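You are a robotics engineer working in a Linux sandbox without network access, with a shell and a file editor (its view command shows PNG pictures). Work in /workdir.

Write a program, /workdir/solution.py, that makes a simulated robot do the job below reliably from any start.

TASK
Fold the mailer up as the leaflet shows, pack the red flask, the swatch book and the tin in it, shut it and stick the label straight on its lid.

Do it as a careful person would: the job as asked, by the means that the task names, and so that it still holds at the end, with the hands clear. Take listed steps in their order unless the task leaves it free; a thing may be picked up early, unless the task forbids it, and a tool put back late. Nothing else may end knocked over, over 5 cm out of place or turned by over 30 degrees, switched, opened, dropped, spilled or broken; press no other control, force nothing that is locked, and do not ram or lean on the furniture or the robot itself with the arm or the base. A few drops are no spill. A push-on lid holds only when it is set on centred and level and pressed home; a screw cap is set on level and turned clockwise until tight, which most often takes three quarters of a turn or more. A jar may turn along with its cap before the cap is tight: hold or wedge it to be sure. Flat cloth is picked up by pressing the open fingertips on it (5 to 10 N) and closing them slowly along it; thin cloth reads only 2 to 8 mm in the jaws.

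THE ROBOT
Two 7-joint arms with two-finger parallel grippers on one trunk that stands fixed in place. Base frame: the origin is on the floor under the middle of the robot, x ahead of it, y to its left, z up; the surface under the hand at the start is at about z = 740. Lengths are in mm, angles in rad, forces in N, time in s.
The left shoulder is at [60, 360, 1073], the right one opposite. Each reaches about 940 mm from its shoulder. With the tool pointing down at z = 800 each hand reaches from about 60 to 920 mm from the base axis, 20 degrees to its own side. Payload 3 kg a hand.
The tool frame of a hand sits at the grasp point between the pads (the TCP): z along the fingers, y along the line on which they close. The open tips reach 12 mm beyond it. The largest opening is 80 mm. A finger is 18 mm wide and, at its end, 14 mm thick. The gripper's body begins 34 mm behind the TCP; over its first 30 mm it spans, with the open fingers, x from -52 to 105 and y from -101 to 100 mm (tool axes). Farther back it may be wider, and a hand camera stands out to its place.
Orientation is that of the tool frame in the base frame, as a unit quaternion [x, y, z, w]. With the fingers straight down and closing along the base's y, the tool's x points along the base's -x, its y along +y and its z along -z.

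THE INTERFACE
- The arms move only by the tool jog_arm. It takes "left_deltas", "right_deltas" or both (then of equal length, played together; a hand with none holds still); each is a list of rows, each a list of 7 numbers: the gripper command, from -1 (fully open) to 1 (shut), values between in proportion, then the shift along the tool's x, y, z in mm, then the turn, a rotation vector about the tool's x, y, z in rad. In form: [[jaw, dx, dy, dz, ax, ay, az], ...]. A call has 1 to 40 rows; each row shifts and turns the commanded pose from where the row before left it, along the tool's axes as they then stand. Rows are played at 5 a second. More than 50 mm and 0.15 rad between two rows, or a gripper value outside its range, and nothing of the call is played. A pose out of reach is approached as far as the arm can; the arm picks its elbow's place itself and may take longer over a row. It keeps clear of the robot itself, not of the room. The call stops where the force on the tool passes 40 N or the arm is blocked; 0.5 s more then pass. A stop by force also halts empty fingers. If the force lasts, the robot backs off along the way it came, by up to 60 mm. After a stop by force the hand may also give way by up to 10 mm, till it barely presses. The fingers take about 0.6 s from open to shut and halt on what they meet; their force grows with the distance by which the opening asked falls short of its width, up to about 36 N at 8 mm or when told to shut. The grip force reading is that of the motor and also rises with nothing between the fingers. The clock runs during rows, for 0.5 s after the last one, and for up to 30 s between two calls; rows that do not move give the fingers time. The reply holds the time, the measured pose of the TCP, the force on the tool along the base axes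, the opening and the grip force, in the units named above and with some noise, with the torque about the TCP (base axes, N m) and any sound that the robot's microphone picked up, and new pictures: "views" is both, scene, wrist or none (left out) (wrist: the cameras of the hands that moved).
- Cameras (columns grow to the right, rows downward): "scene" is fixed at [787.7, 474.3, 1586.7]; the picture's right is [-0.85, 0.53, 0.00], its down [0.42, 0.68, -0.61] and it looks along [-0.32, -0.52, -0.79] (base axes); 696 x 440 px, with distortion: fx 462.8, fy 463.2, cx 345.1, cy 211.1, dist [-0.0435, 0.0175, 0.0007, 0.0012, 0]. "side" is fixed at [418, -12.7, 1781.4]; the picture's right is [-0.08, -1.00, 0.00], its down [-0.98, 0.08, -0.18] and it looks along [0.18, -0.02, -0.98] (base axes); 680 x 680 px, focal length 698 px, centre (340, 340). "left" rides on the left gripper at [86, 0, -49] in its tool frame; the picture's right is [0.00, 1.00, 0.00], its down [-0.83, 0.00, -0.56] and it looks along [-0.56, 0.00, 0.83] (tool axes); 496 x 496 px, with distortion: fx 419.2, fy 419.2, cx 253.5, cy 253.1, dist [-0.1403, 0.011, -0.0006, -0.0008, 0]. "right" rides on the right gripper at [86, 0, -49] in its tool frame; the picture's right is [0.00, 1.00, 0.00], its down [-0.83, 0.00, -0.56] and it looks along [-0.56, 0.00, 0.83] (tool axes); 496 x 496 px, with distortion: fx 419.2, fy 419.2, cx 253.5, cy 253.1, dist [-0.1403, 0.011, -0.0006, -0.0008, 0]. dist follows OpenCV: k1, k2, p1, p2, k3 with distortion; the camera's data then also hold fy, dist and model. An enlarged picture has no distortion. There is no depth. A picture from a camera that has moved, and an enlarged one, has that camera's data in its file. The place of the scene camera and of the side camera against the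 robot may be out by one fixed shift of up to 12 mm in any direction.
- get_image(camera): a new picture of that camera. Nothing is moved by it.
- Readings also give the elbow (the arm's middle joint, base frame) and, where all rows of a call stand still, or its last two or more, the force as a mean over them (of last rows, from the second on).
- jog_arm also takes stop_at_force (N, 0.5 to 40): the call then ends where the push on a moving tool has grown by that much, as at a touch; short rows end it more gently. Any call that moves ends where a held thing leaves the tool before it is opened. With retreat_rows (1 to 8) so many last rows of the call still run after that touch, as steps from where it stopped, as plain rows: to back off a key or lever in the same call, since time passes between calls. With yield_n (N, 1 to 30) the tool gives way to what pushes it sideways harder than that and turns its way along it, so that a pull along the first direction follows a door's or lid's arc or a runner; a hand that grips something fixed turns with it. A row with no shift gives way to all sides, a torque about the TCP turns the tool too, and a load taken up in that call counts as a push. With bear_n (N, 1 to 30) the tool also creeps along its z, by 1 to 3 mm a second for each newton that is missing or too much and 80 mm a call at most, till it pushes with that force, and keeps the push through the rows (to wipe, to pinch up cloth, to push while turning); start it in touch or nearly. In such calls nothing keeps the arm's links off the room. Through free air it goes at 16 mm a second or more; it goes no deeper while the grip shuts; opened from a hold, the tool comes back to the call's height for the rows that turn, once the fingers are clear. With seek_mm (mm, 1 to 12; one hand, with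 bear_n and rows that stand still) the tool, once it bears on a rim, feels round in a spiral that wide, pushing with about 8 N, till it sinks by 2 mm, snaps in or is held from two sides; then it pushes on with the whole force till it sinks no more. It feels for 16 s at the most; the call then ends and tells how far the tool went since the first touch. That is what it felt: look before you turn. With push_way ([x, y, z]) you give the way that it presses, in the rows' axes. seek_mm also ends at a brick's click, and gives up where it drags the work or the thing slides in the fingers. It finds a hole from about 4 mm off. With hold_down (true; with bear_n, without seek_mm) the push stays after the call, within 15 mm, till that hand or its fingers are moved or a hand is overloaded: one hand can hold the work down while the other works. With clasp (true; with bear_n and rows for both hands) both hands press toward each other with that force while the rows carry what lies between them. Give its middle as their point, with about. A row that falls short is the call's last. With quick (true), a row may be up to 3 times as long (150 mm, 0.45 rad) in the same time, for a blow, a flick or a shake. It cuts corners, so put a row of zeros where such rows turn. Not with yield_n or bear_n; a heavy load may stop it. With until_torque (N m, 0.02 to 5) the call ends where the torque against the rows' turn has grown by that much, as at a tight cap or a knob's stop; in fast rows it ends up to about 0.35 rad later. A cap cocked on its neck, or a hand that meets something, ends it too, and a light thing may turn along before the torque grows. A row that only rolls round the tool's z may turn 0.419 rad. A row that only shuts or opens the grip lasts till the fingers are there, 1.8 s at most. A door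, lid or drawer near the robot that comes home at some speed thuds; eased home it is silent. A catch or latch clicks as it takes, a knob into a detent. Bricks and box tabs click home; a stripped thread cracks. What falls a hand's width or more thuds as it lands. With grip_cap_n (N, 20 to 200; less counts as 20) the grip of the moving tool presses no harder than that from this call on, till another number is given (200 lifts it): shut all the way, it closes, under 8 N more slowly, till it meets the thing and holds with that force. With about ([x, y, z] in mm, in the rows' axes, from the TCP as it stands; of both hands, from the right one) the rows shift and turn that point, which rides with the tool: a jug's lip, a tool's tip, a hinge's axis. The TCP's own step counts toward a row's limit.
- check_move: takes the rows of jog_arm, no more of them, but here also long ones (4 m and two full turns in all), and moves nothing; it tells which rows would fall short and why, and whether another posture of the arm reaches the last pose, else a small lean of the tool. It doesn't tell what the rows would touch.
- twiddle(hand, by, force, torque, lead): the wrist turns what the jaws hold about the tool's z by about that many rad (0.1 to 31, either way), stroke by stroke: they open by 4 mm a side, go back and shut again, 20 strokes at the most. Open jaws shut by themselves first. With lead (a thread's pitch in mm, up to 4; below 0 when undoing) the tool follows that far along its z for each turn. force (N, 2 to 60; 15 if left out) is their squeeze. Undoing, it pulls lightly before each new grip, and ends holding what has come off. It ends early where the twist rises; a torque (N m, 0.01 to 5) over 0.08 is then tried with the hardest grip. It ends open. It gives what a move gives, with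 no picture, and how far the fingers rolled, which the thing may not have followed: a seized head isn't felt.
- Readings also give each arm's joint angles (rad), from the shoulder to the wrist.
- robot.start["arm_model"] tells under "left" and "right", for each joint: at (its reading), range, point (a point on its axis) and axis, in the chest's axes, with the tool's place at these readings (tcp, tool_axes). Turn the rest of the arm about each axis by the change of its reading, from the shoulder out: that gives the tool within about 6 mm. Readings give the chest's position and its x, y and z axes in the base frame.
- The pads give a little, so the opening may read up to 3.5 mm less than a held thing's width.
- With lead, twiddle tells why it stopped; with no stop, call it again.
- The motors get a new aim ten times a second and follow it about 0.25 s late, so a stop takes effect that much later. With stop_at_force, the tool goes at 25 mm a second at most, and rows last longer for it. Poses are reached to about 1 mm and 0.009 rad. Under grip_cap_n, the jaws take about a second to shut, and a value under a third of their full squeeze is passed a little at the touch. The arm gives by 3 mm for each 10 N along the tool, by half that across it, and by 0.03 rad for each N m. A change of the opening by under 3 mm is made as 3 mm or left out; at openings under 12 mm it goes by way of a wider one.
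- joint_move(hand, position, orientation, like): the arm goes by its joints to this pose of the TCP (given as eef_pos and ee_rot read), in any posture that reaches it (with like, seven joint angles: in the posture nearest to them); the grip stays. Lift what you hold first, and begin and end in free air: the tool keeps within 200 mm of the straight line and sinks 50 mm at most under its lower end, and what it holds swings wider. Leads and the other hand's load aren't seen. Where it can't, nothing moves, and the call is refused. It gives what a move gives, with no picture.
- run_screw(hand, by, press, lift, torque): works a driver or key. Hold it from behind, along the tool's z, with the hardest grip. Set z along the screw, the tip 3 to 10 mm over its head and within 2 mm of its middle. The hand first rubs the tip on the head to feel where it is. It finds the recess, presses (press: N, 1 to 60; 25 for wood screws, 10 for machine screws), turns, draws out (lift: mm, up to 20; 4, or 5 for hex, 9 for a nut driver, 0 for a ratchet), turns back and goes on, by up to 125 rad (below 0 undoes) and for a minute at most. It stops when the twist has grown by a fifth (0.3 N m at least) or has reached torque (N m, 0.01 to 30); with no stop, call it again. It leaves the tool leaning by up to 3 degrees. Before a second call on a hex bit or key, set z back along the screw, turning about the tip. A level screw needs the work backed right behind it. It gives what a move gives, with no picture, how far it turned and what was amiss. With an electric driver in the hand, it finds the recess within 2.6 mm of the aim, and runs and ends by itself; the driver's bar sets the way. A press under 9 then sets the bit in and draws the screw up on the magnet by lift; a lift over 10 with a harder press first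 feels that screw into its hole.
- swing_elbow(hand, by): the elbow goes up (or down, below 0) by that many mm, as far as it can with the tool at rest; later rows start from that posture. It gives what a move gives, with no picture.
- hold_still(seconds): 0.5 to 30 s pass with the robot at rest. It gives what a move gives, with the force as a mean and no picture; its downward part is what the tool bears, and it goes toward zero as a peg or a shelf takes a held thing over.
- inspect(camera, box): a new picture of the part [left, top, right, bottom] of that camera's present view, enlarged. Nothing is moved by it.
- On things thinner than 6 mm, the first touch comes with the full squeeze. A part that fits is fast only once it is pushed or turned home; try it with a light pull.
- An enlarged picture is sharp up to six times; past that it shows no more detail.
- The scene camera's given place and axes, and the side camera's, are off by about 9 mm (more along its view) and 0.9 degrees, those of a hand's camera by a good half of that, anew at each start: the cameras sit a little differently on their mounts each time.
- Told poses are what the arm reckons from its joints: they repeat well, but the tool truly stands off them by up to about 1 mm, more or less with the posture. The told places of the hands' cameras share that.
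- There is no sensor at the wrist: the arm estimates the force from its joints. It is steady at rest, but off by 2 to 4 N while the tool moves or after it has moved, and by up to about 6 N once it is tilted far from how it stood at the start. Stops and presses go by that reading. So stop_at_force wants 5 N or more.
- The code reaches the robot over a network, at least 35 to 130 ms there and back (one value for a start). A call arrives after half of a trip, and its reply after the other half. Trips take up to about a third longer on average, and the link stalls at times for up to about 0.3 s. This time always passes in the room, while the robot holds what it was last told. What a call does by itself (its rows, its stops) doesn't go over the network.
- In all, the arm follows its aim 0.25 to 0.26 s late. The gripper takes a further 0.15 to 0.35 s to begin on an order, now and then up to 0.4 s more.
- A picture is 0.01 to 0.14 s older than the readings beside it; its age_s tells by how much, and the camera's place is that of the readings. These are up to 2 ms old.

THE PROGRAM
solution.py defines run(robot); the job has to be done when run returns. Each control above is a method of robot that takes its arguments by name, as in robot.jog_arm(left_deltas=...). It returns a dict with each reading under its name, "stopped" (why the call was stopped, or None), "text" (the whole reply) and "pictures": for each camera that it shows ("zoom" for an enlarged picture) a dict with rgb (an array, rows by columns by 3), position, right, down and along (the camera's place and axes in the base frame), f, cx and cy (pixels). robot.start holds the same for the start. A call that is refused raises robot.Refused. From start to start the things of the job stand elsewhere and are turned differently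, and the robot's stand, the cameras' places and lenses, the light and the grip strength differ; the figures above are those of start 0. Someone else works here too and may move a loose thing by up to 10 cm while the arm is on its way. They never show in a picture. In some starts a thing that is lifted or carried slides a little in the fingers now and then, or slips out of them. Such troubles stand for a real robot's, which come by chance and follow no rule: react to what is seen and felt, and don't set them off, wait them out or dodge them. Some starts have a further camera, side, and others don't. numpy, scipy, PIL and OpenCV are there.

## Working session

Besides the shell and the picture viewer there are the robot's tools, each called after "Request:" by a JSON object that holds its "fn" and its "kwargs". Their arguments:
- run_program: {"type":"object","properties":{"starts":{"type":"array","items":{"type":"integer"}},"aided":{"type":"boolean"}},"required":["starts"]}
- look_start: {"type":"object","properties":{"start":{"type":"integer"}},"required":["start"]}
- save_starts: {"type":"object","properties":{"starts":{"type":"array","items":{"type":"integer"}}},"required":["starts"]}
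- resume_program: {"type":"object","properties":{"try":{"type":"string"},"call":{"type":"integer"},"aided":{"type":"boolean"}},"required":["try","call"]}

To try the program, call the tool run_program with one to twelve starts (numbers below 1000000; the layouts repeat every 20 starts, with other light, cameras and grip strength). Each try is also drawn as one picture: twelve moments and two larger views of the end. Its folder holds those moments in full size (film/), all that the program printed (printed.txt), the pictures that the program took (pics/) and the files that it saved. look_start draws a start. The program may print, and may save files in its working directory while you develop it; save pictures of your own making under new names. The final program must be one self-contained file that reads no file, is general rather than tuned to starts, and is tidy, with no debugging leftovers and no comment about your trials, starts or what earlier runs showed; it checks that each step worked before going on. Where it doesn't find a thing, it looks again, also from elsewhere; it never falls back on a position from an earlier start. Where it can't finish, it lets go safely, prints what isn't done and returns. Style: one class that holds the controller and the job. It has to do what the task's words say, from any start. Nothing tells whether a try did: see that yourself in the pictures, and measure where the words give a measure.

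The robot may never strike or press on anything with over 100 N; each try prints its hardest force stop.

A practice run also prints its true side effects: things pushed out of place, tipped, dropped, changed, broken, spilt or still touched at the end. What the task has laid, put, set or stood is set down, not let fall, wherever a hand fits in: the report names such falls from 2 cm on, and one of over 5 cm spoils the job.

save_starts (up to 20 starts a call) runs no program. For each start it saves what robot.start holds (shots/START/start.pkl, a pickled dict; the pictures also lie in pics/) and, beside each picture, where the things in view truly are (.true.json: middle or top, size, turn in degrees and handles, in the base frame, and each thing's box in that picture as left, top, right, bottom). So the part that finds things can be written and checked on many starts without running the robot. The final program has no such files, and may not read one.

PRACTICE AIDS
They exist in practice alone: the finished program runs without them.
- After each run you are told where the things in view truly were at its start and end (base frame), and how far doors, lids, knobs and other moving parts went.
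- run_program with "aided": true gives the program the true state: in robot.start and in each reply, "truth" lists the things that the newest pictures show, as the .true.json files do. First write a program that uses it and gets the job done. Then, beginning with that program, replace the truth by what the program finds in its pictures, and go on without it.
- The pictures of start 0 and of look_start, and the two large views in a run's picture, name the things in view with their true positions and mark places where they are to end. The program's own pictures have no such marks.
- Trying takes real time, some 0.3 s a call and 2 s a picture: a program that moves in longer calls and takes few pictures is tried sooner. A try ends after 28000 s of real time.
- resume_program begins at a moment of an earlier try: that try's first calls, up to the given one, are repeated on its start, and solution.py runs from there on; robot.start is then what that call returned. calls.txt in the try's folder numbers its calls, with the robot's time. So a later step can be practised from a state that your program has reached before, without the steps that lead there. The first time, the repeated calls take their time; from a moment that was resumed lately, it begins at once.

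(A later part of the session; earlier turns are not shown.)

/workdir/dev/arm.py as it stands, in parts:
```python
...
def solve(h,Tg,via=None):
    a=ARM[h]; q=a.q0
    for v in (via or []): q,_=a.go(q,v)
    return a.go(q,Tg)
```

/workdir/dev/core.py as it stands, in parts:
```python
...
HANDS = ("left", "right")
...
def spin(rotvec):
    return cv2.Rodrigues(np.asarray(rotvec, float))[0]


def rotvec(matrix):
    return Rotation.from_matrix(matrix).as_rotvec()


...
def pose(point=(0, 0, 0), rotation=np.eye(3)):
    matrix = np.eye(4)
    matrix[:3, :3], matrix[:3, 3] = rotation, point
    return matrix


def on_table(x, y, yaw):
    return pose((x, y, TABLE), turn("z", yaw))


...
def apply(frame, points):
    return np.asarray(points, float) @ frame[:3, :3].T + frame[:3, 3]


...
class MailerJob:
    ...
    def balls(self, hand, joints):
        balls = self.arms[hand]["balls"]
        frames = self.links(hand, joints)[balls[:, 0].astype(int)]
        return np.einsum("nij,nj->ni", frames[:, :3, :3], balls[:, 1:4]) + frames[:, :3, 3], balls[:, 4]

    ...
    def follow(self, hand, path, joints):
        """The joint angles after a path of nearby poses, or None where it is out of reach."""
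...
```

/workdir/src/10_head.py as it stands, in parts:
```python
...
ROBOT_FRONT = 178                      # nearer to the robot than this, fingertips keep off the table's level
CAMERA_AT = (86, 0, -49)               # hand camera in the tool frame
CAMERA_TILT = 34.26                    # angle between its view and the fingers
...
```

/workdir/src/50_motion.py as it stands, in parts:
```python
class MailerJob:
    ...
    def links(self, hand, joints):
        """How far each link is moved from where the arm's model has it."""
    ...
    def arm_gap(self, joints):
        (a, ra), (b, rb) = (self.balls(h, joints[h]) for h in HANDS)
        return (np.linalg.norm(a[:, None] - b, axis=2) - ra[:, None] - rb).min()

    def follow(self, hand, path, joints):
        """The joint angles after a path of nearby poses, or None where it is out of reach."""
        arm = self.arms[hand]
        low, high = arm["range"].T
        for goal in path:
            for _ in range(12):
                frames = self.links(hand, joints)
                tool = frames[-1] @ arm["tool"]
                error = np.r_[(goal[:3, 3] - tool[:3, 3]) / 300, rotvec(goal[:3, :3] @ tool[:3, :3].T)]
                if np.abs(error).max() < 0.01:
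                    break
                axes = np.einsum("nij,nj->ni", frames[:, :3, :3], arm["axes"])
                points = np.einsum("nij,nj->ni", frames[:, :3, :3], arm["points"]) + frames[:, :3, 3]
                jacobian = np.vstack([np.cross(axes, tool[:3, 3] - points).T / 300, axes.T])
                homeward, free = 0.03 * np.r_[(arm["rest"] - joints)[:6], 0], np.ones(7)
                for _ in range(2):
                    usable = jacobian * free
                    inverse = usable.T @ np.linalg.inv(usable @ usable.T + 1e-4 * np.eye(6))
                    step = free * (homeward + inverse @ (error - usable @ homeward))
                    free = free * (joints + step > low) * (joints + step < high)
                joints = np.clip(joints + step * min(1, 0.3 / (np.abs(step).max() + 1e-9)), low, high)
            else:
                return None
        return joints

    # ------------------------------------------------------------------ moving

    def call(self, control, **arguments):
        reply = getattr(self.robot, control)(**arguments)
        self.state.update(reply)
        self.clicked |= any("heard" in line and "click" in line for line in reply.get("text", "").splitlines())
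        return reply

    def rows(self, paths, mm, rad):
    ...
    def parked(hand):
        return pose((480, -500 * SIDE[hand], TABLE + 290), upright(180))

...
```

```bash
cd /workdir; cat > tmp/c.py <<'E'
import sys; sys.path.insert(0,'/workdir/dev')
from core import *
import pickle
np.set_printoptions(precision=2,suppress=True,linewidth=200)
def calls(run,st):
    o={}
    with open(f'/workdir/runs/{run}_start{st}/calls.pkl','rb') as f:
        while True:
            try: c=pickle.load(f); o[c['n']]=c
            except EOFError: return o
def job(st,cls=MailerJob):
    class R: start=pickle.load(open(f'/workdir/shots/{st%20}/start.pkl','rb'))
    return cls(R)
def pairs(j,J,F,lim=45):
    (a,ra),(b,rb)=(j.balls(h,J[h]) for h in HANDS)
    D=np.linalg.norm(a[:,None]-b,axis=2)-ra[:,None]-rb
    la,lb=j.arms['left']['balls'][:,0],j.arms['right']['balls'][:,0]
    o=[]
    for p in range(2,7):
        for q in range(2,7):
            d=D[np.ix_(la==p,lb==q)]
            if d.min()<lim:
                i,k=np.unravel_index(d.argmin(),d.shape); o.append((round(d.min()),p,q,apply(np.linalg.inv(F),a[la==p][i]).round().astype(int).tolist(),apply(np.linalg.inv(F),b[lb==q][k]).round().astype(int).tolist()))
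    return sorted(o)
E
cat > tmp/k.py <<'E'
from c import *
j=job(18)
for h in HANDS: print(h,j.arms[h]['range'].T,j.arms[h]['rest'])
for st in (18,0):
  j=job(st); C=calls('087',st); E=[]
  for n in range(2,max(C)):
    c=C[n]
    if c['control']!='jog_arm': continue
    for h in HANDS:
        R=c['args'].get(h+'_deltas')
        if not R: continue
        T=C[n-1]['tools'][h]; P=[]
        for r in R: T=T@pose(r[1:4],spin(r[4:])); P.append(T)
        if np.linalg.norm(T[:3,3]-c['tools'][h][:3,3])>10: continue
        q=j.follow(h,P,C[n-1]['joints'][h])
        if q is None: print(n,c['fn'],h,'none'); continue
        e=q-c['joints'][h]
        if abs(e).max()>.25 and st==18: print(n,c['fn'],h[0],len(R),c['joints'][h],e)
        E.append(abs(e).max())
  print(st,np.percentile(E,[50,90,99]))
E
cd tmp; python3 k.py | cut -c1-170 | head -50
```

```text
left [[-2.86 -1.73 -2.86  0.1  -2.86 -0.58 -3.65]
 [ 2.86  1.73  2.86  3.04  2.86  3.12  2.08]] [ 0.02 -0.12  0.02  2.43  0.    0.84  0.04]
right [[-2.86 -1.73 -2.86  0.1  -2.86 -0.58 -3.65]
 [ 2.86  1.73  2.86  3.04  2.86  3.12  2.08]] [ 0.2   0.31  0.08  1.8  -0.03  1.03  0.29]
136 fold_back r 35 [-0.56  0.53  1.15  2.17 -0.18  0.8  -1.59] [ 0.41 -0.23 -0.42  0.    0.39 -0.   -0.27]
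139 fold_back r 15 [-0.49  0.89  0.91  2.07 -0.33  0.69 -1.72] [ 0.15 -0.13 -0.15  0.01  0.27 -0.03 -0.18]
146 outlooks r 19 [-0.74 -0.82  0.99  2.23  0.6   1.5  -1.14] [ 0.29  0.23 -0.17  0.03 -0.22 -0.13  0.19]
151 park r 12 [-1.48 -0.59  1.08  2.44  0.59  1.08 -0.77] [ 0.35  0.22 -0.31  0.03 -0.26 -0.11  0.2 ]
152 approach r 20 [-0.7  -1.    1.73  2.56  1.59  0.77 -0.87] [-0.49  0.74  0.46  0.09 -0.78 -0.67  0.41]
178 park r 19 [-1.79 -1.06  1.24  2.39  1.    1.42 -1.08] [ 0.36  0.53 -0.19  0.07 -0.45 -0.38  0.33]
183 outlooks r 23 [-0.39  0.27  0.89  1.68 -0.29  1.3  -1.62] [-1.3  -0.69  1.01 -0.    0.63  0.01 -0.41]
185 park l 12 [ 2.03  0.36 -2.38  2.46  0.3   0.98 -0.55] [-0.31  0.17  0.28 -0.01  0.23  0.08 -0.18]
186 park r 23 [-0.88 -0.31  0.54  2.47  0.19  0.94 -0.47] [ 0.32  0.04 -0.32  0.   -0.12 -0.01  0.09]
187 approach r 20 [-0.15  0.13  0.71  2.62  0.62  0.27 -1.6 ] [ 0.28 -0.02 -0.27 -0.    0.08  0.01 -0.06]
194 outlooks l 11 [ 2.64 -0.47 -1.94  1.59 -0.51  1.4  -1.42] [-1.38  0.8   1.02  0.03  0.71 -0.09 -0.45]
201 outlooks l 17 [ 2.28 -0.97 -1.23  1.94 -0.89  1.7   0.07] [-0.18  0.35 -0.04  0.05  0.28 -0.23 -0.19]
211 outlooks l 11 [ 2.28 -0.98 -1.23  1.94 -0.9   1.7   0.07] [-0.11  0.26 -0.06  0.02  0.21 -0.17 -0.14]
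214 pick_up l 11 [ 1.79 -1.35 -1.68  2.42 -1.5   1.34 -0.07] [ 0.05  0.37 -0.1   0.02  0.2  -0.33 -0.05]
226 approach l 17 [ 2.18 -1.41 -1.69  2.42 -1.55  1.06 -0.15] [ 0.09  0.51 -0.14  0.03  0.34 -0.46 -0.09]
237 fold_ear r 23 [-0.16  0.36  0.74  2.46 -0.54  0.47  1.04] [ 0.28 -0.07 -0.25  0.02  0.21 -0.05 -0.15]
242 fold_ear r 7 [-0.42  0.9   0.77  2.05 -2.09  0.44  2.03] [ 1.43 -0.02 -1.5   0.1   1.22 -0.95 -0.4 ]
243 fold_ear r 26 [-0.33  0.96  0.98  2.12 -1.92  0.89  1.94] [ 0.39 -0.27 -0.43 -0.03  0.19 -0.33  0.08]
251 roll_over left none
257 roll_in r 23 [-0.83  0.63  1.26  2.33 -0.88  0.81  1.07] [ 0.29 -0.3  -0.3   0.04  0.41 -0.18 -0.27]
259 roll_in r 17 [-0.64  0.91  1.09  2.26 -1.02  0.47  1.15] [ 0.13 -0.17 -0.12  0.04  0.31 -0.13 -0.2 ]
283 park l 22 [ 1.15 -1.08 -1.23  2.38 -1.    1.43  0.43] [-0.33  0.52  0.16  0.06  0.43 -0.37 -0.31]
288 park l 10 [ 1.15 -1.08 -1.23  2.38 -1.    1.44  0.43] [-0.15  0.28  0.04  0.04  0.2  -0.21 -0.14]
290 approach l 20 [ 1.76 -1.35 -1.69  2.59 -1.46  1.02 -0.42] [ 0.1   0.72 -0.07  0.08  0.59 -0.61 -0.31]
304 fold_ear r 7 [-0.49  0.94  0.84  2.08 -2.12  0.5   2.02] [ 1.54 -0.04 -1.62  0.09  1.24 -1.04 -0.36]
314 park l 22 [ 1.11 -1.09 -1.22  2.4  -1.    1.43  0.44] [-0.34  0.52  0.18  0.06  0.43 -0.37 -0.31]
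18 [0.03 0.26 1.35]
0 [0.05 0.31 1.4 ]
```

```bash
cd /workdir/tmp; cat > k2.py <<'E'
from c import *
def jac(j,h,q):
    arm=j.arms[h]; F=j.links(h,q); tool=F[-1]@arm['tool']
    ax=np.einsum("nij,nj->ni",F[:,:3,:3],arm['axes']); p=np.einsum("nij,nj->ni",F[:,:3,:3],arm['points'])+F[:,:3,3]
    return tool,np.vstack([np.cross(ax,tool[:3,3]-p).T/300,ax.T])
def fol(j,h,P,q,gain,home):
    for g in P:
        for it in range(4):
            t,J=jac(j,h,q); e=np.r_[(g[:3,3]-t[:3,3])/300,rotvec(g[:3,:3]@t[:3,:3].T)]
            I=J.T@np.linalg.inv(J@J.T+1e-4*np.eye(6)); hw=gain*(home-q)*(it==0)
            q=q+hw+I@(e-J@hw)
    return q
if __name__=='__main__':
  D=[]
  for st in (18,0,7):
    j=job(st); C=calls('087',st)
    for n in range(2,max(C)):
      c=C[n]
      if c['control']!='jog_arm': continue
      for h in HANDS:
        R=c['args'].get(h+'_deltas')
        if not R: continue
        T=C[n-1]['tools'][h]; P=[]
        for r in R: T=T@pose(r[1:4],spin(r[4:])); P.append(T)
        if np.linalg.norm(T[:3,3]-c['tools'][h][:3,3])>10 or len(R)<8: continue
        q=fol(j,h,P,C[n-1]['joints'][h],0,0); _,J=jac(j,h,c['joints'][h]); N=np.linalg.svd(J)[2][-1]; N*=np.sign(N[2])
        D.append((st,n,c['fn'],h,len(R),c['joints'][h],(c['joints'][h]-q)@N,N,j.arms[h]['rest'],j.arm_gap(c['joints'])))
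  print(np.percentile([abs(d[6]) for d in D],[25,50,75,90,99]))
  for d in D[:75]: print(d[1],d[2][:10],d[3][0],d[4],d[5],'%.2f'%d[6],'home %.2f'%((d[8]-d[5])@d[7]),round(d[9]))
E
python3 k2.py
```

```text
[0.01 0.02 0.05 0.12 1.09]
2 overview r 10 [ 0.17 -0.41  0.05  1.96  0.1   1.92  0.23] 0.00 home -0.07 305
5 park r 10 [-0.02 -0.27 -0.3   2.47 -0.1   0.94 -0.25] 0.01 home 0.05 514
6 outlooks l 20 [ 0.41  0.39  0.32  1.49 -0.41  1.47 -0.95] 0.00 home -0.07 258
8 outlooks l 20 [0.48 0.37 0.17 1.52 0.27 1.37 1.19] 0.00 home 0.08 247
10 park l 14 [ 0.   -0.28 -0.32  2.47 -0.1   0.93 -0.24] 0.02 home 0.20 564
11 outlooks r 20 [ 0.44  0.23  0.15  1.71 -0.35  1.35 -1.06] 0.03 home 0.18 320
13 outlooks r 20 [0.48 0.23 0.05 1.71 0.3  1.35 1.06] 0.02 home 0.19 319
15 park r 17 [ 0.13 -0.29 -0.45  2.48 -0.15  0.94 -0.2 ] -0.05 home 0.28 578
16 outlooks l 12 [ 0.47 -0.08  0.11  2.16 -0.03  1.13 -0.55] 0.02 home 0.23 362
18 outlooks r 10 [ 0.55 -0.19 -0.1   2.29 -0.07  1.1  -0.64] 0.04 home 0.27 75
20 park l 12 [ 0.02 -0.27 -0.33  2.47 -0.11  0.94 -0.24] -0.04 home 0.22 424
21 park r 10 [ 0.13 -0.29 -0.44  2.47 -0.15  0.94 -0.2 ] -0.03 home 0.27 579
22 approach r 28 [ 0.56  0.68 -0.08  1.79  0.79  0.87 -2.21] 0.01 home 1.18 380
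24 approach l 16 [ 0.2   0.21  0.16  2.58 -0.15  0.38  1.04] 0.02 home -0.27 125
27 fold_front r 8 [ 0.55  0.8  -0.07  1.74  0.84  0.82 -2.26] 0.00 home 1.25 102
42 fold_front l 27 [ 0.29  0.36  0.13  2.44 -0.18  0.38  1.13] -0.01 home -0.38 74
43 fold_front l 9 [ 0.28  0.4   0.1   2.49 -0.21  0.29  1.12] -0.00 home -0.48 106
45 fold_front l 28 [ 0.36  0.5   0.13  2.24 -0.18  0.43  1.18] -0.01 home -0.43 25
47 fold_front l 9 [ 0.23  0.21  0.14  2.59 -0.13  0.37  1.02] -0.02 home -0.22 106
49 park l 16 [ 0.01 -0.27 -0.32  2.47 -0.1   0.94 -0.25] 0.01 home 0.21 380
50 outlooks r 15 [ 0.63 -0.21 -0.17  2.26 -0.09  1.15 -0.63] 0.08 home 0.38 427
52 outlooks l 12 [ 0.47 -0.09  0.11  2.13 -0.03  1.17 -0.55] 0.03 home 0.24 77
54 park l 12 [ 0.02 -0.28 -0.33  2.47 -0.11  0.93 -0.23] -0.03 home 0.22 427
55 park r 10 [ 0.21 -0.3  -0.52  2.48 -0.18  0.94 -0.18] -0.03 home 0.39 587
56 approach l 29 [ 0.43  0.47 -0.06  1.94  0.38  0.93 -2.5 ] 0.01 home 1.05 429
61 bring l 21 [ 0.51  0.51  0.04  2.2   0.57  0.57 -2.41] -0.02 home 1.24 394
65 outlooks l 17 [ 0.5  -0.17  0.15  2.21 -0.01  1.16 -0.49] 0.07 home 0.20 358
67 outlooks r 10 [ 0.66 -0.35 -0.19  2.38 -0.12  1.16 -0.59] -0.00 home 0.37 87
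69 park l 12 [ 0.03 -0.28 -0.34  2.47 -0.11  0.94 -0.24] -0.07 home 0.24 445
70 approach r 13 [ 0.44  0.64 -0.26  1.89  0.26  0.64 -0.68] 0.02 home 0.80 510
72 approach l 20 [ 0.5   0.38  0.27  2.46  0.41 -0.11 -0.56] -0.12 home -0.72 165
74 fold_back l 9 [ 0.43  0.62  0.33  2.42  0.34 -0.3  -0.56] -0.02 home -0.70 203
75 fold_back l 8 [ 0.43  0.64  0.33  2.41  0.34 -0.32 -0.56] -0.00 home -0.70 205
88 fold_back r 19 [ 0.56  0.45 -0.3   2.02  0.2   0.7  -0.56] 0.03 home 0.77 179
90 fold_back r 35 [ 0.12  0.26  0.44  2.17  0.33  0.82 -1.95] 0.04 home 0.15 60
91 fold_back r 9 [-0.04  0.57  0.23  1.84  0.22  0.94 -2.25] -0.05 home 0.53 264
93 fold_back r 15 [ 0.05  0.6   0.39  2.06  0.39  0.7  -2.21] -0.01 home 0.70 92
94 fold_back r 20 [ 0.15  0.63  0.39  2.12  0.38  0.55 -2.12] 0.01 home 0.86 36
96 fold_back r 14 [-0.08  0.69  0.28  1.8   0.29  0.94 -2.31] -0.01 home 0.61 243
99 park l 15 [-0.16 -0.27 -0.15  2.47 -0.04  0.94 -0.28] -0.20 home -0.05 558
100 outlooks r 19 [-0.   -0.42  0.48  2.27  0.15  1.31 -0.74] 0.02 home -0.80 383
102 outlooks l 12 [ 0.34 -0.32  0.24  2.21  0.04  1.3  -0.58] -0.01 home -0.04 61
105 park l 12 [-0.15 -0.27 -0.17  2.47 -0.05  0.94 -0.28] -0.01 home -0.03 384
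106 park r 12 [-0.45 -0.27  0.12  2.47  0.04  0.94 -0.35] -0.07 home -0.61 517
107 outlooks l 12 [ 0.36 -0.17  0.28  2.2   0.01  1.17 -0.51] -0.01 home 0.01 330
109 outlooks r 10 [ 0.01 -0.38  0.41  2.39  0.11  1.16 -0.79] -0.00 home -0.70 64
111 park l 12 [-0.14 -0.27 -0.17  2.47 -0.05  0.93 -0.28] -0.00 home -0.02 421
112 park r 10 [-0.45 -0.27  0.12  2.47  0.04  0.94 -0.35] -0.01 home -0.61 517
113 approach r 15 [-0.11  0.65  0.3   1.89 -0.3   0.65 -0.32] 0.02 home -0.22 554
115 approach l 20 [ 0.49  0.38  0.24  2.47  0.16 -0.11 -0.33] -0.06 home -0.39 181
117 fold_back l 9 [ 0.49  0.6   0.23  2.43  0.13 -0.29 -0.35] -0.00 home -0.34 218
118 fold_back l 8 [ 0.49  0.63  0.22  2.42  0.12 -0.31 -0.35] -0.00 home -0.34 221
134 fold_back r 19 [-0.07  0.45  0.36  2.02 -0.24  0.7  -0.26] -0.01 home -0.26 180
136 fold_back r 35 [-0.56  0.53  1.15  2.17 -0.18  0.8  -1.59] 0.03 home -0.02 60
137 fold_back r 9 [-0.6   0.8   0.88  1.83 -0.34  0.97 -1.89] -0.01 home -0.26 268
139 fold_back r 15 [-0.49  0.89  0.91  2.07 -0.33  0.69 -1.72] 0.02 home 0.03 91
140 fold_back r 20 [-0.37  0.86  0.85  2.12 -0.38  0.58 -1.61] -0.00 home 0.10 42
142 fold_back r 14 [-0.59  0.94  0.87  1.8  -0.32  0.95 -1.93] -0.01 home -0.20 241
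145 park l 15 [-0.51 -0.27  0.18  2.47  0.06  0.94 -0.36] -0.20 home -0.56 579
146 outlooks r 19 [-0.74 -0.82  0.99  2.23  0.6   1.5  -1.14] -0.05 home -2.18 291
148 outlooks l 23 [ 0.06  0.04  0.45  1.85 -0.09  1.25 -1.64] -0.06 home -0.25 43
150 park l 23 [-0.47 -0.27  0.14  2.48  0.06  0.93 -0.37] 0.02 home -0.51 294
151 park r 12 [-1.48 -0.59  1.08  2.44  0.59  1.08 -0.77] 0.02 home -2.22 367
152 approach r 20 [-0.7  -1.    1.73  2.56  1.59  0.77 -0.87] -0.04 home 0.85 245
157 bring r 21 [-1.2  -1.16  1.91  2.39  1.85  1.15 -2.1 ] -0.01 home 0.43 203
159 outlooks l 12 [-0.02 -0.2   0.53  2.08  0.06  1.29 -0.66] -0.01 home -0.47 120
161 outlooks l 11 [-0.01  0.2   0.51  1.67 -0.18  1.29 -1.63] -0.01 home -0.26 212
163 fold_ear l 23 [-0.14  0.19  0.56  2.63 -0.29  0.36  0.7 ] 0.02 home -0.71 61
165 fold_ear l 24 [ 0.06  0.49  0.41  2.34 -0.51  0.39  0.91] 0.03 home -0.81 48
167 fold_ear l 10 [-0.14  0.27  0.53  2.52 -0.34  0.41  0.69] -0.03 home -0.75 74
175 park l 15 [ 2.11  0.34 -2.45  2.46  0.26  0.96 -0.52] 0.96 home 2.56 176
178 park r 19 [-1.79 -1.06  1.24  2.39  1.    1.42 -1.08] 0.03 home -2.40 256
181 outlooks l 12 [ 2.45  0.33 -2.03  2.04  0.25  1.32 -0.82] 0.11 home 1.79 93
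183 outlooks r 23 [-0.39  0.27  0.89  1.68 -0.29  1.3  -1.62] -0.59 home -0.67 81
185 park l 12 [ 2.03  0.36 -2.38  2.46  0.3   0.98 -0.55] 0.00 home 2.34 381
```

```bash
cd /workdir; python3 - <<'E'
s=open('src/50_motion.py').read()
i=s.index('    def follow('); k=s.index('    # ------------------------------------------------------------------ moving')
s=s[:i]+'''    def follow(self, hand, path, joints):
        """The joint angles after a path of nearby poses, or None where a joint comes near its end."""
        arm = self.arms[hand]
        for goal in path:
            for _ in range(15):
                frames = self.links(hand, joints)
                tool = frames[-1] @ arm["tool"]
                error = np.r_[(goal[:3, 3] - tool[:3, 3]) / 300, rotvec(goal[:3, :3] @ tool[:3, :3].T)]
                if np.abs(error).max() < 0.01:
                    break
                axes = np.einsum("nij,nj->ni", frames[:, :3, :3], arm["axes"])
                points = np.einsum("nij,nj->ni", frames[:, :3, :3], arm["points"]) + frames[:, :3, 3]
                jacobian = np.vstack([np.cross(axes, tool[:3, 3] - points).T / 300, axes.T])
                step = jacobian.T @ np.linalg.solve(jacobian @ jacobian.T + 1e-4 * np.eye(6), error)
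                joints = joints + step * min(1, 0.2 / np.abs(step).max())
            else:
                return None
            if np.any((joints < arm["range"][:, 0] + JOINT_SPARE) | (joints > arm["range"][:, 1] - 0.03)):
                return None
        return joints

'''+s[k:]
open('src/50_motion.py','w').write(s)
s=open('src/10_head.py').read()
s=s.replace("CAMERA_AT =","JOINT_SPARE = (0.03, 0.03, 0.03, 0.65, 0.03, 0.03, 0.03)    # rad kept from each joint's lower end\nCAMERA_AT =")
open('src/10_head.py','w').write(s)
E
dev/mk; cd tmp; cat > k3.py <<'E'
from k2 import *
C=calls('087',13); print('stretch',C[33]['joints']['right'],C[44]['joints']['right'])
j=job(18); q0=np.array([0.0,-0.27,-0.32,2.47,-0.1,0.94,-0.25])
def family(h='left'):
    P=[j.parked(h)]; q=fol(j,h,P*3,q0,0,0); out={}
    for sg in(1,-1):
        p=q.copy(); prev=None
        for k in range(0,60):
            out[sg*k]=p.copy(); N=np.linalg.svd(jac(j,h,p)[1])[2][-1]
            N*=np.sign(N[2])*sg if prev is None else np.sign(N@prev); prev=N
            p=fol(j,h,P,p+.05*N,0,0)
    return out
FAM=family()
if __name__=='__main__':
  for k in range(-50,51,5):
    q=FAM[k]; F=j.links('left',q); print(k,q,apply(F[3],j.arms['left']['points'][3]).round(),np.abs(jac(j,'right',q)[0]-j.parked('right')).max().round(1))
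  for st,ns in((18,(168,169,251,252)),(5,(52,53,169)),(1,(154,155,215)),(0,(200,))):
    C=calls('087',st); j=job(st)
    for n in ns: print(st,n,C[n]['fn'],C[n]['joints']['left'],C[n]['joints']['right'],pairs(j,C[n]['joints'],on_table(*C[n]['place']),70)[:2])
E
python3 k3.py; grep "^\[2\(5[0-9]\|[67][0-9]\)\]" ../runs/087_start18/trace.txt | cut -c1-190 | sed 's/lfe=.. lbe=.. //; s/li=-1. //'
```

```text
stretch [ 0.63  1.11 -0.12  0.48  0.48  1.92 -2.31] [ 0.64  1.13 -0.18  0.44  0.53  1.94 -2.31]
-50 [ 1.21 -1.25 -1.22  2.37 -1.1   1.57  0.5 ] [  30.  660. 1199.] 0.2
-45 [ 1.14 -1.09 -1.23  2.38 -1.    1.44  0.43] [  20.  636. 1244.] 0.2
-40 [ 1.07 -0.93 -1.22  2.4  -0.89  1.31  0.36] [  15.  605. 1284.] 0.2
-35 [ 0.99 -0.78 -1.19  2.42 -0.78  1.21  0.27] [  14.  570. 1319.] 0.2
-30 [ 0.9  -0.65 -1.13  2.43 -0.65  1.12  0.18] [  17.  534. 1346.] 0.3
-25 [ 0.78 -0.53 -1.04  2.45 -0.53  1.05  0.09] [  22.  499. 1366.] 0.3
-20 [ 0.65 -0.44 -0.93  2.46 -0.42  1.    0.  ] [  28.  467. 1380.] 0.3
-15 [ 0.5  -0.38 -0.79  2.46 -0.32  0.97 -0.07] [  34.  441. 1388.] 0.3
-10 [ 0.34 -0.33 -0.64  2.47 -0.24  0.95 -0.14] [  39.  419. 1394.] 0.3
-5 [ 0.17 -0.3  -0.48  2.47 -0.17  0.94 -0.19] [  44.  401. 1397.] 0.3
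0 [ 0.   -0.28 -0.31  2.47 -0.11  0.94 -0.24] [  49.  386. 1399.] 0.3
5 [-0.17 -0.27 -0.15  2.47 -0.05  0.93 -0.28] [  53.  371. 1399.] 0.3
10 [-0.34 -0.26  0.02  2.47  0.01  0.93 -0.33] [  58.  358. 1400.] 0.3
15 [-0.51 -0.27  0.19  2.47  0.06  0.93 -0.37] [  63.  344. 1399.] 0.3
20 [-0.68 -0.28  0.35  2.47  0.12  0.94 -0.41] [  68.  329. 1398.] 0.3
25 [-0.85 -0.3   0.52  2.47  0.18  0.95 -0.46] [  74.  314. 1396.] 0.3
30 [-1.02 -0.34  0.68  2.47  0.26  0.96 -0.52] [  81.  295. 1393.] 0.3
35 [-1.18 -0.39  0.83  2.46  0.34  0.98 -0.59] [  90.  274. 1387.] 0.3
40 [-1.32 -0.46  0.96  2.45  0.44  1.01 -0.67] [ 102.  248. 1377.] 0.3
45 [-1.45 -0.56  1.07  2.44  0.56  1.06 -0.75] [ 116.  219. 1362.] 0.3
50 [-1.56 -0.68  1.15  2.43  0.68  1.14 -0.85] [ 134.  187. 1340.] 0.3
18 168 fold_ear [ 0.64  0.73 -0.47  2.31 -0.62 -0.52  1.07] [-1.21 -1.17  1.91  2.38  1.85  1.15 -2.1 ] []
18 169 fold_ear [ 1.13  0.67 -0.68  2.49 -0.27 -0.35  0.99] [-1.21 -1.16  1.9   2.41  1.84  1.15 -2.1 ] [(66, 4, 4, [-159, -203, 368], [-1, -240, 333]), (67, 3, 4, [-141, -323, 523], [-29, -423, 419])]
18 251 roll_over [ 2.85 -1.42 -1.59  1.91 -1.45  2.23  0.01] [-2.02  1.06  1.92  2.39 -0.98  1.41  0.42] []
18 252 roll_over [ 1.94 -1.44 -1.95  2.49 -1.72  0.89 -0.32] [-2.02  1.06  1.92  2.39 -0.98  1.41  0.42] []
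5 52 fold_front [ 0.64  0.59  0.09  2.12  0.42  0.85 -2.69] [ 0.97  0.09  0.33  2.68  0.02  0.6  -3.51] []
5 53 fold_front [ 0.64  0.59  0.09  2.12  0.41  0.85 -2.69] [ 0.97  0.1   0.33  2.68  0.02  0.61 -3.51] []
5 169 fold_ear [ 0.78  0.55 -0.34  2.65  0.18 -0.51  0.41] [ 0.67  0.47  0.18  2.37  1.06  0.12 -1.8 ] [(57, 4, 4, [-119, -173, 260], [33, -135, 264])]
1 154 fold_ear [-0.56  0.81  0.77  2.43  0.56 -0.55 -0.64] [ 0.42  0.55  0.36  2.35  0.36  0.04 -1.22] []
1 155 fold_ear [ 0.35  0.57  0.2   2.53  0.69 -0.55 -0.22] [ 0.43  0.55  0.36  2.35  0.36  0.04 -1.22] [(17, 4, 4, [-28, -139, 203], [75, -178, 243]), (44, 4, 6, [-22, -139, 185], [93, -128, 153])]
1 215 roll_over [ 2.85 -1.49 -1.55  1.92 -1.47  2.23  0.05] [ 0.81 -0.55 -1.07  2.44 -0.55  1.06  0.1 ] []
0 200 roll_over [ 2.85 -1.39 -1.62  1.93 -1.44  1.89  0.03] [ 1.85  0.45 -2.21  2.46  0.42  1.   -0.65] []
[250] t=628 park:678 l:[-55 -57  36] F[1 0 0] o3 | ba=76 rbe=82 fr=87 rfe=79 err [-0.3 -0.7 -0.1] gap 578
[251] t=632 roll_over:1433 l:[ 49 -57 149] F[ 1 -1  0] o3 | ba=76 rbe=81 fr=87 rwa=56 rfe=85 err [48.7  1.2 -0.1] gap 269
[252] t=636 roll_over:1434 l:[-54 -57  36] F[ 5 -3 15] o3 | ba=75 rbe=81 fr=88 rwa=56 rfe=79 err [ 1.7 -0.7 -0.1] gap 579
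[253] t=640 outlooks:879 l:[-54 -57  36] F[ 4  0 13] o3 | ba=75 rbe=81 fr=88 rwa=56 rfe=79 err [ 0.7 -0.7 -0.1] gap 226
[254] t=640 outlooks:880 l:[-54 -57  36] F[ 4  0 13] o3 | ba=75 rbe=81 fr=88 rwa=56 rfe=79 err [ 0.7 -0.7 -0.1] gap 226
[255] t=643 outlooks:879 l:[-55 -57  35] F[ 3  0 13] o3 | ba=75 rbe=81 fr=88 rwa=56 rfe=79 err [ 0.7 -0.7 -0.1] gap 277
[256] t=643 outlooks:880 l:[-55 -57  35] F[ 3  0 13] o3 | ba=75 rbe=81 fr=88 rwa=56 rfe=79 err [ 0.7 -0.7 -0.1] gap 277
[257] t=650 roll_in:1440 l:[-55 -58  35] F[ 2 -2 13] o3 r:[243   0 141] F[-1 -2 -1] o0 | ba=75 rbe=81 fr=88 rwa=56 rfe=79 err [-0.3 -0.8  0.3] gap 203
[258] t=651 roll_in:1441 l:[-55 -58  35] F[ 2 -3 14] o3 r:[229   1  28] F[-1  1  1] o0 | ba=75 rbe=81 fr=88 rwa=24 rfe=79 err [-0.3 -0.8  0.3] gap 191
[259] t=655 roll_in:1443 l:[-56 -57  35] F[ 2 -2 13] o3 r:[145   1  97] F[ 2 -1  2] o0 | ba=75 rbe=81 fr=88 rwa=63 rt=8 rfe=86 rl=7 err [-0.3 -0.8  0.3] gap 133
[260] t=659 roll_in:1445 l:[-56 -57  35] F[ 1 -1 13] o3 r:[116   1  88] F[1 0 6] o56 | ba=75 rbe=91 fr=88 rwa=90 rt=19 rfe=90 rl=13 err [-1.3  0.2  0.3] gap 106
[261] t=661 roll_in:1446 l:[-56 -57  35] F[ 2 -1 12] o3 r:[98  1 71] F[ 2 -2  1] o55 | ba=75 rbe=96 fr=88 rwa=90 rt=54 rfe=90 rl=12 err [-1.3  0.2  0.3] gap 83
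[262] t=663 roll_in:1449 l:[-56 -57  35] F[ 1 -1 12] o3 r:[82  2 66] F[2 0 3] o56 | ba=75 rbe=101 fr=88 rwa=90 rt=68 rfe=90 rl=14 err [-1.3  0.2  0.3] gap 67
[263] t=665 roll_in:1449 l:[-56 -57  35] F[ 1 -1 13] o3 r:[80  2 55] F[0 2 6] o48 | ba=76 rbe=96 fr=88 rwa=89 rt=62 rfe=89 rl=44 err [-1.3  0.2  0.3] gap 57
[264] t=666 roll_in:1449 l:[-56 -57  35] F[ 2 -1 12] o3 r:[77  1 49] F[1 0 4] o43 | ba=76 rbe=95 fr=88 rwa=90 rt=56 rfe=90 rl=69 err [-1.3  0.2  0.3] gap 33
[265] t=668 roll_in:1449 l:[-56 -57  35] F[ 2 -1 12] o3 r:[79  1 43] F[ 0 -2  6] o33 | ba=77 rbe=89 fr=88 rwa=88 rt=51 rfe=89 rl=94 err [-1.3  0.2  0.3] gap 18
[266] t=670 roll_in:1449 l:[-56 -57  35] F[ 2 -1 12] o3 r:[81  1 39] F[-1 -3  7] o29 | ba=77 rbe=89 fr=88 rwa=89 rt=47 rfe=89 rl=106 err [-1.3  0.2  0.3] gap 17
[267] t=671 roll_in:1449 l:[-56 -57  35] F[ 2 -1 12] o3 r:[83  1 38] F[-6 -1  6] o24 | ba=78 rbe=89 fr=88 rwa=89 rt=46 rfe=89 rl=111 err [-1.3  0.2  0.3] gap 21
[268] t=672 roll_in:1449 l:[-55 -57  35] F[ 2 -1 12] o3 r:[85  1 36] F[-4 -2  8] o20 | ba=79 rbe=89 fr=88 rwa=90 rt=48 rfe=90 rl=114 err [-0.3  0.2  0.3] gap 28
[269] t=674 roll_in:1449 l:[-55 -57  35] F[ 3 -1 12] o3 r:[88  0 34] F[-3 -1  3] o13 | ba=80 rbe=90 fr=88 rwa=90 rt=50 rfe=90 rl=121 err [-0.3  0.2  0.3] gap 35
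[270] t=675 roll_in:1449 l:[-55 -57  35] F[ 3 -1 12] o3 r:[90  0 33] F[-6 -1  1] o11 | ba=80 rbe=90 fr=88 rwa=90 rt=53 rfe=90 rl=123 err [-0.3 -0.8  0.3] gap 37
[271] t=677 latch:1457 l:[-55 -57  35] F[ 4  0 13] o3 r:[90  0 32] F[ 2 -4 10] o9 | ba=81 rbe=90 fr=88 rwa=90 rt=58 rfe=90 rl=121 err [-0.3  0.2  0.3] gap 32
[272] t=679 latch:1460 l:[-55 -57  35] F[ 4  1 12] o3 r:[90  1 27] F[ 3 -3 15] o9 | ba=82 rbe=90 fr=88 rwa=90 rt=60 rfe=90 rl=120 err [-0.3  0.2  0.3] gap 33
[273] t=681 latch:1460 l:[-55 -57  35] F[ 3  1 12] o3 r:[90  1 26] F[ 6 -6 25] o9 | ba=82 rbe=90 fr=88 rwa=90 rt=63 rfe=90 rl=117 err [-0.3  0.2  0.3] gap 33
[274] t=682 latch:1460 l:[-55 -57  35] F[ 3  1 12] o3 r:[90  2 26] F[ 7 -7 29] o10 | ba=82 rbe=90 fr=87 rwa=90 rt=67 rfe=90 rl=113 err [-0.3  0.2  0.3] gap 32
[275] t=683 latch:1460 l:[-55 -57  35] F[ 3  1 12] o3 r:[90  2 26] F[ 7 -7 36] o10 | ba=83 rbe=90 fr=87 rwa=90 rt=72 rfe=90 rl=107 err [-0.3  0.2  0.3] gap 33
[276] t=684 latch:1460 l:[-56 -57  35] F[ 0 -1  3] o3 r:[89  2 25] F[ 6 -2  7] o9 | ba=83 rbe=90 fr=87 rwa=90 rt=75 rfe=90 rl=105 err [-0.3  0.2  0.3] gap 33
[277] t=684  l:[-56 -57  35] F[ 0 -1  3] o3 r:[89  2 25] F[ 6 -2  7] o9 | ba=83 rbe=90 fr=87 rwa=90 rt=75 rfe=90 rl=105 err [-0.3  0.2  0.3] gap 33
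[278] t=687 withdraw:715 l:[-56 -57  35] F[ 0 -1  3] o3 r:[90  2 26] F[ 2 -1  0] o23 | ba=83 rbe=90 fr=87 rwa=90 rt=74 rfe=90 rl=105 err [-0.3  0.2  0.3] gap 31
[279] t=688 withdraw:717 l:[-55 -57  35] F[ 0 -1  2] o3 r:[89  2 54] F[1 0 0] o23 | ba=83 rbe=90 fr=87 rwa=90 rt=72 rfe=90 rl=106 err [-0.3  0.2  0.3] gap 33
```

```bash
cd /workdir; for r in 064 068; do echo "# $r"; cat runs/${r}_start18/log.txt | cut -c1-200 | tail -32; done; sed -n '/def side/,/def flat/p' dev/job.py
```

```text
# 064
tilted [88.8, 71.4, 94.1] [72.82, 5.21] [87.6, 82.2, 89.4, None] z 30.6 20.2 1.2 [-1.7, -1.5, 0.7] [541.0, 71.0, 742.0]
9 [90.0, 68.8, 94.1] [70.42, 5.76] [87.6, 82.6, 89.6, None] z 29.9 9.2 9.1 [-0.8, -4.6, 0.5] [541.0, 71.0, 742.0]
press [90.4, 69.7, 94.1] [71.2, 5.25] [87.6, 82.7, 89.8, None] z 29.3 9.4 9.8 [-4.0, -6.3, 12.1] [541.0, 72.0, 741.0]
press [90.1, 71.3, 94.1] [72.66, 4.78] [87.6, 82.8, 89.6, None] z 26.1 9.4 9.2 [-0.8, -5.0, 13.2] [541.0, 72.0, 741.0]
press [90.1, 73.0, 94.1] [74.2, 4.19] [87.6, 82.9, 89.6, None] z 25.6 9.4 9.6 [-2.3, -5.8, 18.2] [541.0, 72.0, 741.0]
press [90.0, 78.0, 94.1] [78.84, 2.76] [87.6, 83.3, 89.6, None] z 25.1 9.4 9.8 [-3.7, -7.0, 22.6] [541.0, 72.0, 741.0]
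  ~ heard: click, click
press [90.0, 81.4, 94.1] [82.05, 2.0] [87.9, 87.8, 89.5, None] z 24.6 9.4 9.4 [-7.3, -10.1, 32.1] [541.0, 72.0, 741.0]
open [89.5, 81.0, 94.1] [81.68, 2.18] [88.2, 87.9, 89.5, None] z 24.9 40.4 0.0 [-1.5, 0.4, 2.6] [540.0, 71.0, 742.0]
up [89.5, 81.0, 98.2] [85.66, 1.95] [88.2, 87.9, 89.5, None] z 86.5 40.4 0.0 [-0.7, -0.1, 0.7] [540.0, 71.0, 742.0]
# 068
[0] t=349 start l:[-77.7   0.2  49.9] F[-0.2  0.4  3.4] o42 r:[ 55.3 -58.1  36.1] F[0.4 0.4 8.1] o3   | bw=88 fw=88 lbe=89 lfe=89 liw=31 low=86 lwt=91 rfe=90 riw=98 row=90 rwt=81 ([541.0, 72.0, 741.0]
[1] t=351 (96.5, 31, 34, -4) l:[-79.7  -0.6  41.9] F[ 0.2 -0.2  2.3] o33   | bw=88 fw=88 lbe=89 lfe=89 liw=45 low=88 lwt=98 rfe=90 riw=98 row=90 rwt=81 ([540.0, 73.0, 741.0], -90.0, 0)
[2] t=353 (97, 27, 28, -8) l:[-81.8  -0.6  37.4] F[ 2.  -0.9  2. ] o28   | bw=88 fw=88 lbe=90 lfe=90 liw=56 low=90 lwt=99 rfe=90 riw=98 row=90 rwt=81 ([540.0, 73.0, 742.0], -90.0, 0)
[3] t=355 (96.5, 24, 22, -5) l:[-84.1  -0.7  35.5] F[ 3.  -1.7  3.7] o24   | bw=88 fw=88 lbe=89 lfe=89 liw=62 low=89 lwt=98 rfe=90 riw=98 row=90 rwt=81 ([540.0, 73.0, 741.0], -90.0, 0)
[4] t=356 (95.5, 22, 16, -1) l:[-86.4  -0.4  36.5] F[ 4.7 -1.3  4.8] o18   | bw=88 fw=88 lbe=89 lfe=89 liw=82 low=89 lwt=84 rfe=90 riw=98 row=90 rwt=81 ([540.0, 73.0, 741.0], -90.0, 0)
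[5] t=358 (94.5, 21, 11, 3) l:[-88.5  -0.2  36.5] F[ 4.4 -1.4  8.8] o14   | bw=88 fw=88 lbe=89 lfe=89 liw=97 low=89 lwt=74 rfe=90 riw=98 row=90 rwt=81 ([540.0, 73.0, 741.0], -90.0, 0)
[6] t=360 (94, 21, 8, 4) l:[-89.5  -0.1  36.5] F[ 5.2 -2.9  9.3] o13   | bw=88 fw=88 lbe=89 lfe=89 liw=101 low=89 lwt=72 rfe=90 riw=98 row=90 rwt=81 ([540.0, 73.0, 741.0], -90.0, 0)
[7] t=362 7.5 l:[-88.4  -0.2  36.1] F[ 1.8 -4.2 15.9] o13   | bw=88 fw=88 lbe=90 lfe=90 liw=103 low=90 lwt=71 rfe=90 riw=98 row=90 rwt=81 ([540.0, 73.0, 741.0], -90.0, 0)
  ~ heard: click, click
[8] t=364 press l:[-90.3   0.8  25.7] F[-0.4 -0.3 11.6] o9   | bw=89 fw=88 lbe=90 lfe=90 liw=99 low=90 lwt=82 rfe=90 riw=98 row=90 rwt=81 ([540.0, 73.0, 741.0], -90.0, 0)
[11] t=368 latched? l:[-89.8   0.1 111.3] F[-0.  -1.  -0.5] o30   | fw=90 lbe=90 lfe=90 liw=97 low=90 lwt=82 l=-12 rfe=90 riw=98 row=90 rwt=81 ([540.0, 72.0, 744.0], -90.0, 2)
[12] t=368 end l:[-89.8   0.1 111.3] F[-0.  -1.  -0.5] o30 r:[ 55.2 -58.4  35.9] F[-1.  -0.8  5.7] o3   | bw=89 fw=90 lfe=90 liw=97 low=90 lwt=82 l=-12 rfe=90 riw=98 row=90 rwt=81 ([540.0, 72.0, 744.0
    def side(b,sg,y=0):
        h='right' if sg>0 else 'left'; w=56
        CH=((55,7,53),(93.2,1.5))
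        def edge(al,pre,t):
            p,a=chain((al,0,0),115,*CH); c=p+1.5*A(S(a),-C(a))+(7+3-pre)*A(C(t),-S(t))-18*A(S(t),C(t))
            return b.fin(sg,(c[0],y,c[1]),0,0,t)
        def face(al,t1,t2,r,w,t,k=7):
            p,a=chain((al,t1,t2),62+r,*CH); c=p+1.5*A(S(a),-C(a))+k*A(C(t),-S(t))
            return b.fin(sg,(c[0],y,c[1]),w,0,t),w
        def G(x,z,w,t):
            "outer pad corner at (x,z)"
            c=A(x,z)-(w+7)*A(C(t),-S(t)); return b.fin(sg,(c[0],y,c[1]),w,0,t),w
        b.one(h,[b.fin(sg,(235,y,130),0),edge(22,-14,15)],jaw=0,mm=25)
        b.one(h,[edge(*k) for k in interp([(22,-14,15),(24,2,18),(40,3,22),(70,3,22)],[4,5,7])],wait=1); b.rep('e2',[h])
        b.one(h,[face(*k) for k in interp([(70,3,3,35,0,22),(90,8,6,35,20,22),(90,25,8,35,w,22)],[5,6])],mm=8,wait=2); b.rep('up',[h])
        b.one(h,[face(*k) for k in interp([(90,25,8,35,w,22),(90,58,8,38,w,22)],[6])],mm=8,wait=2); b.rep('t66',[h])
        for k in [(102,46,w,22),(98,36,48,20),(96,34,42,8),(96.5,31,34,-4),(97,27,28,-8),(96.5,24,22,-5),(95.5,22,16,-1),(94.5,21,11,3),(94,21,8,4)]:
            b.one(h,[G(*k)],mm=3,rad=.06,wait=1)
        b.rep('rolled',[h])
    def latch(b,sg,y=0):
        h='right' if sg>0 else 'left'; P=lambda z:b.B((sg*89.2,y,z),cam(0,-1))
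        b.one(h,P(30),jaw=7.5,wait=5); b.rep('7.5',[h])
        for d in (8,4,3,3,1):
            r=b.call('jog_arm',**{h+'_deltas':[[b.jaw[h],0,0,q,0,0,0] for q in [d/5]*5+[0,0]]}); b.rep('press',[h])
            if r['stopped'] or 'click' in r['text']: break
        b.call('jog_arm',**{h+'_deltas':[[b.jaw[h],0,0,-4,0,0,0]]*3}); b.sync(h)
        b.one(h,jaw=30,wait=4); b.one(h,P(110)); b.rep('latched?',[h])
    def flat(b,sg,c,tilt=82,at=(-9.3,0,2)):
```

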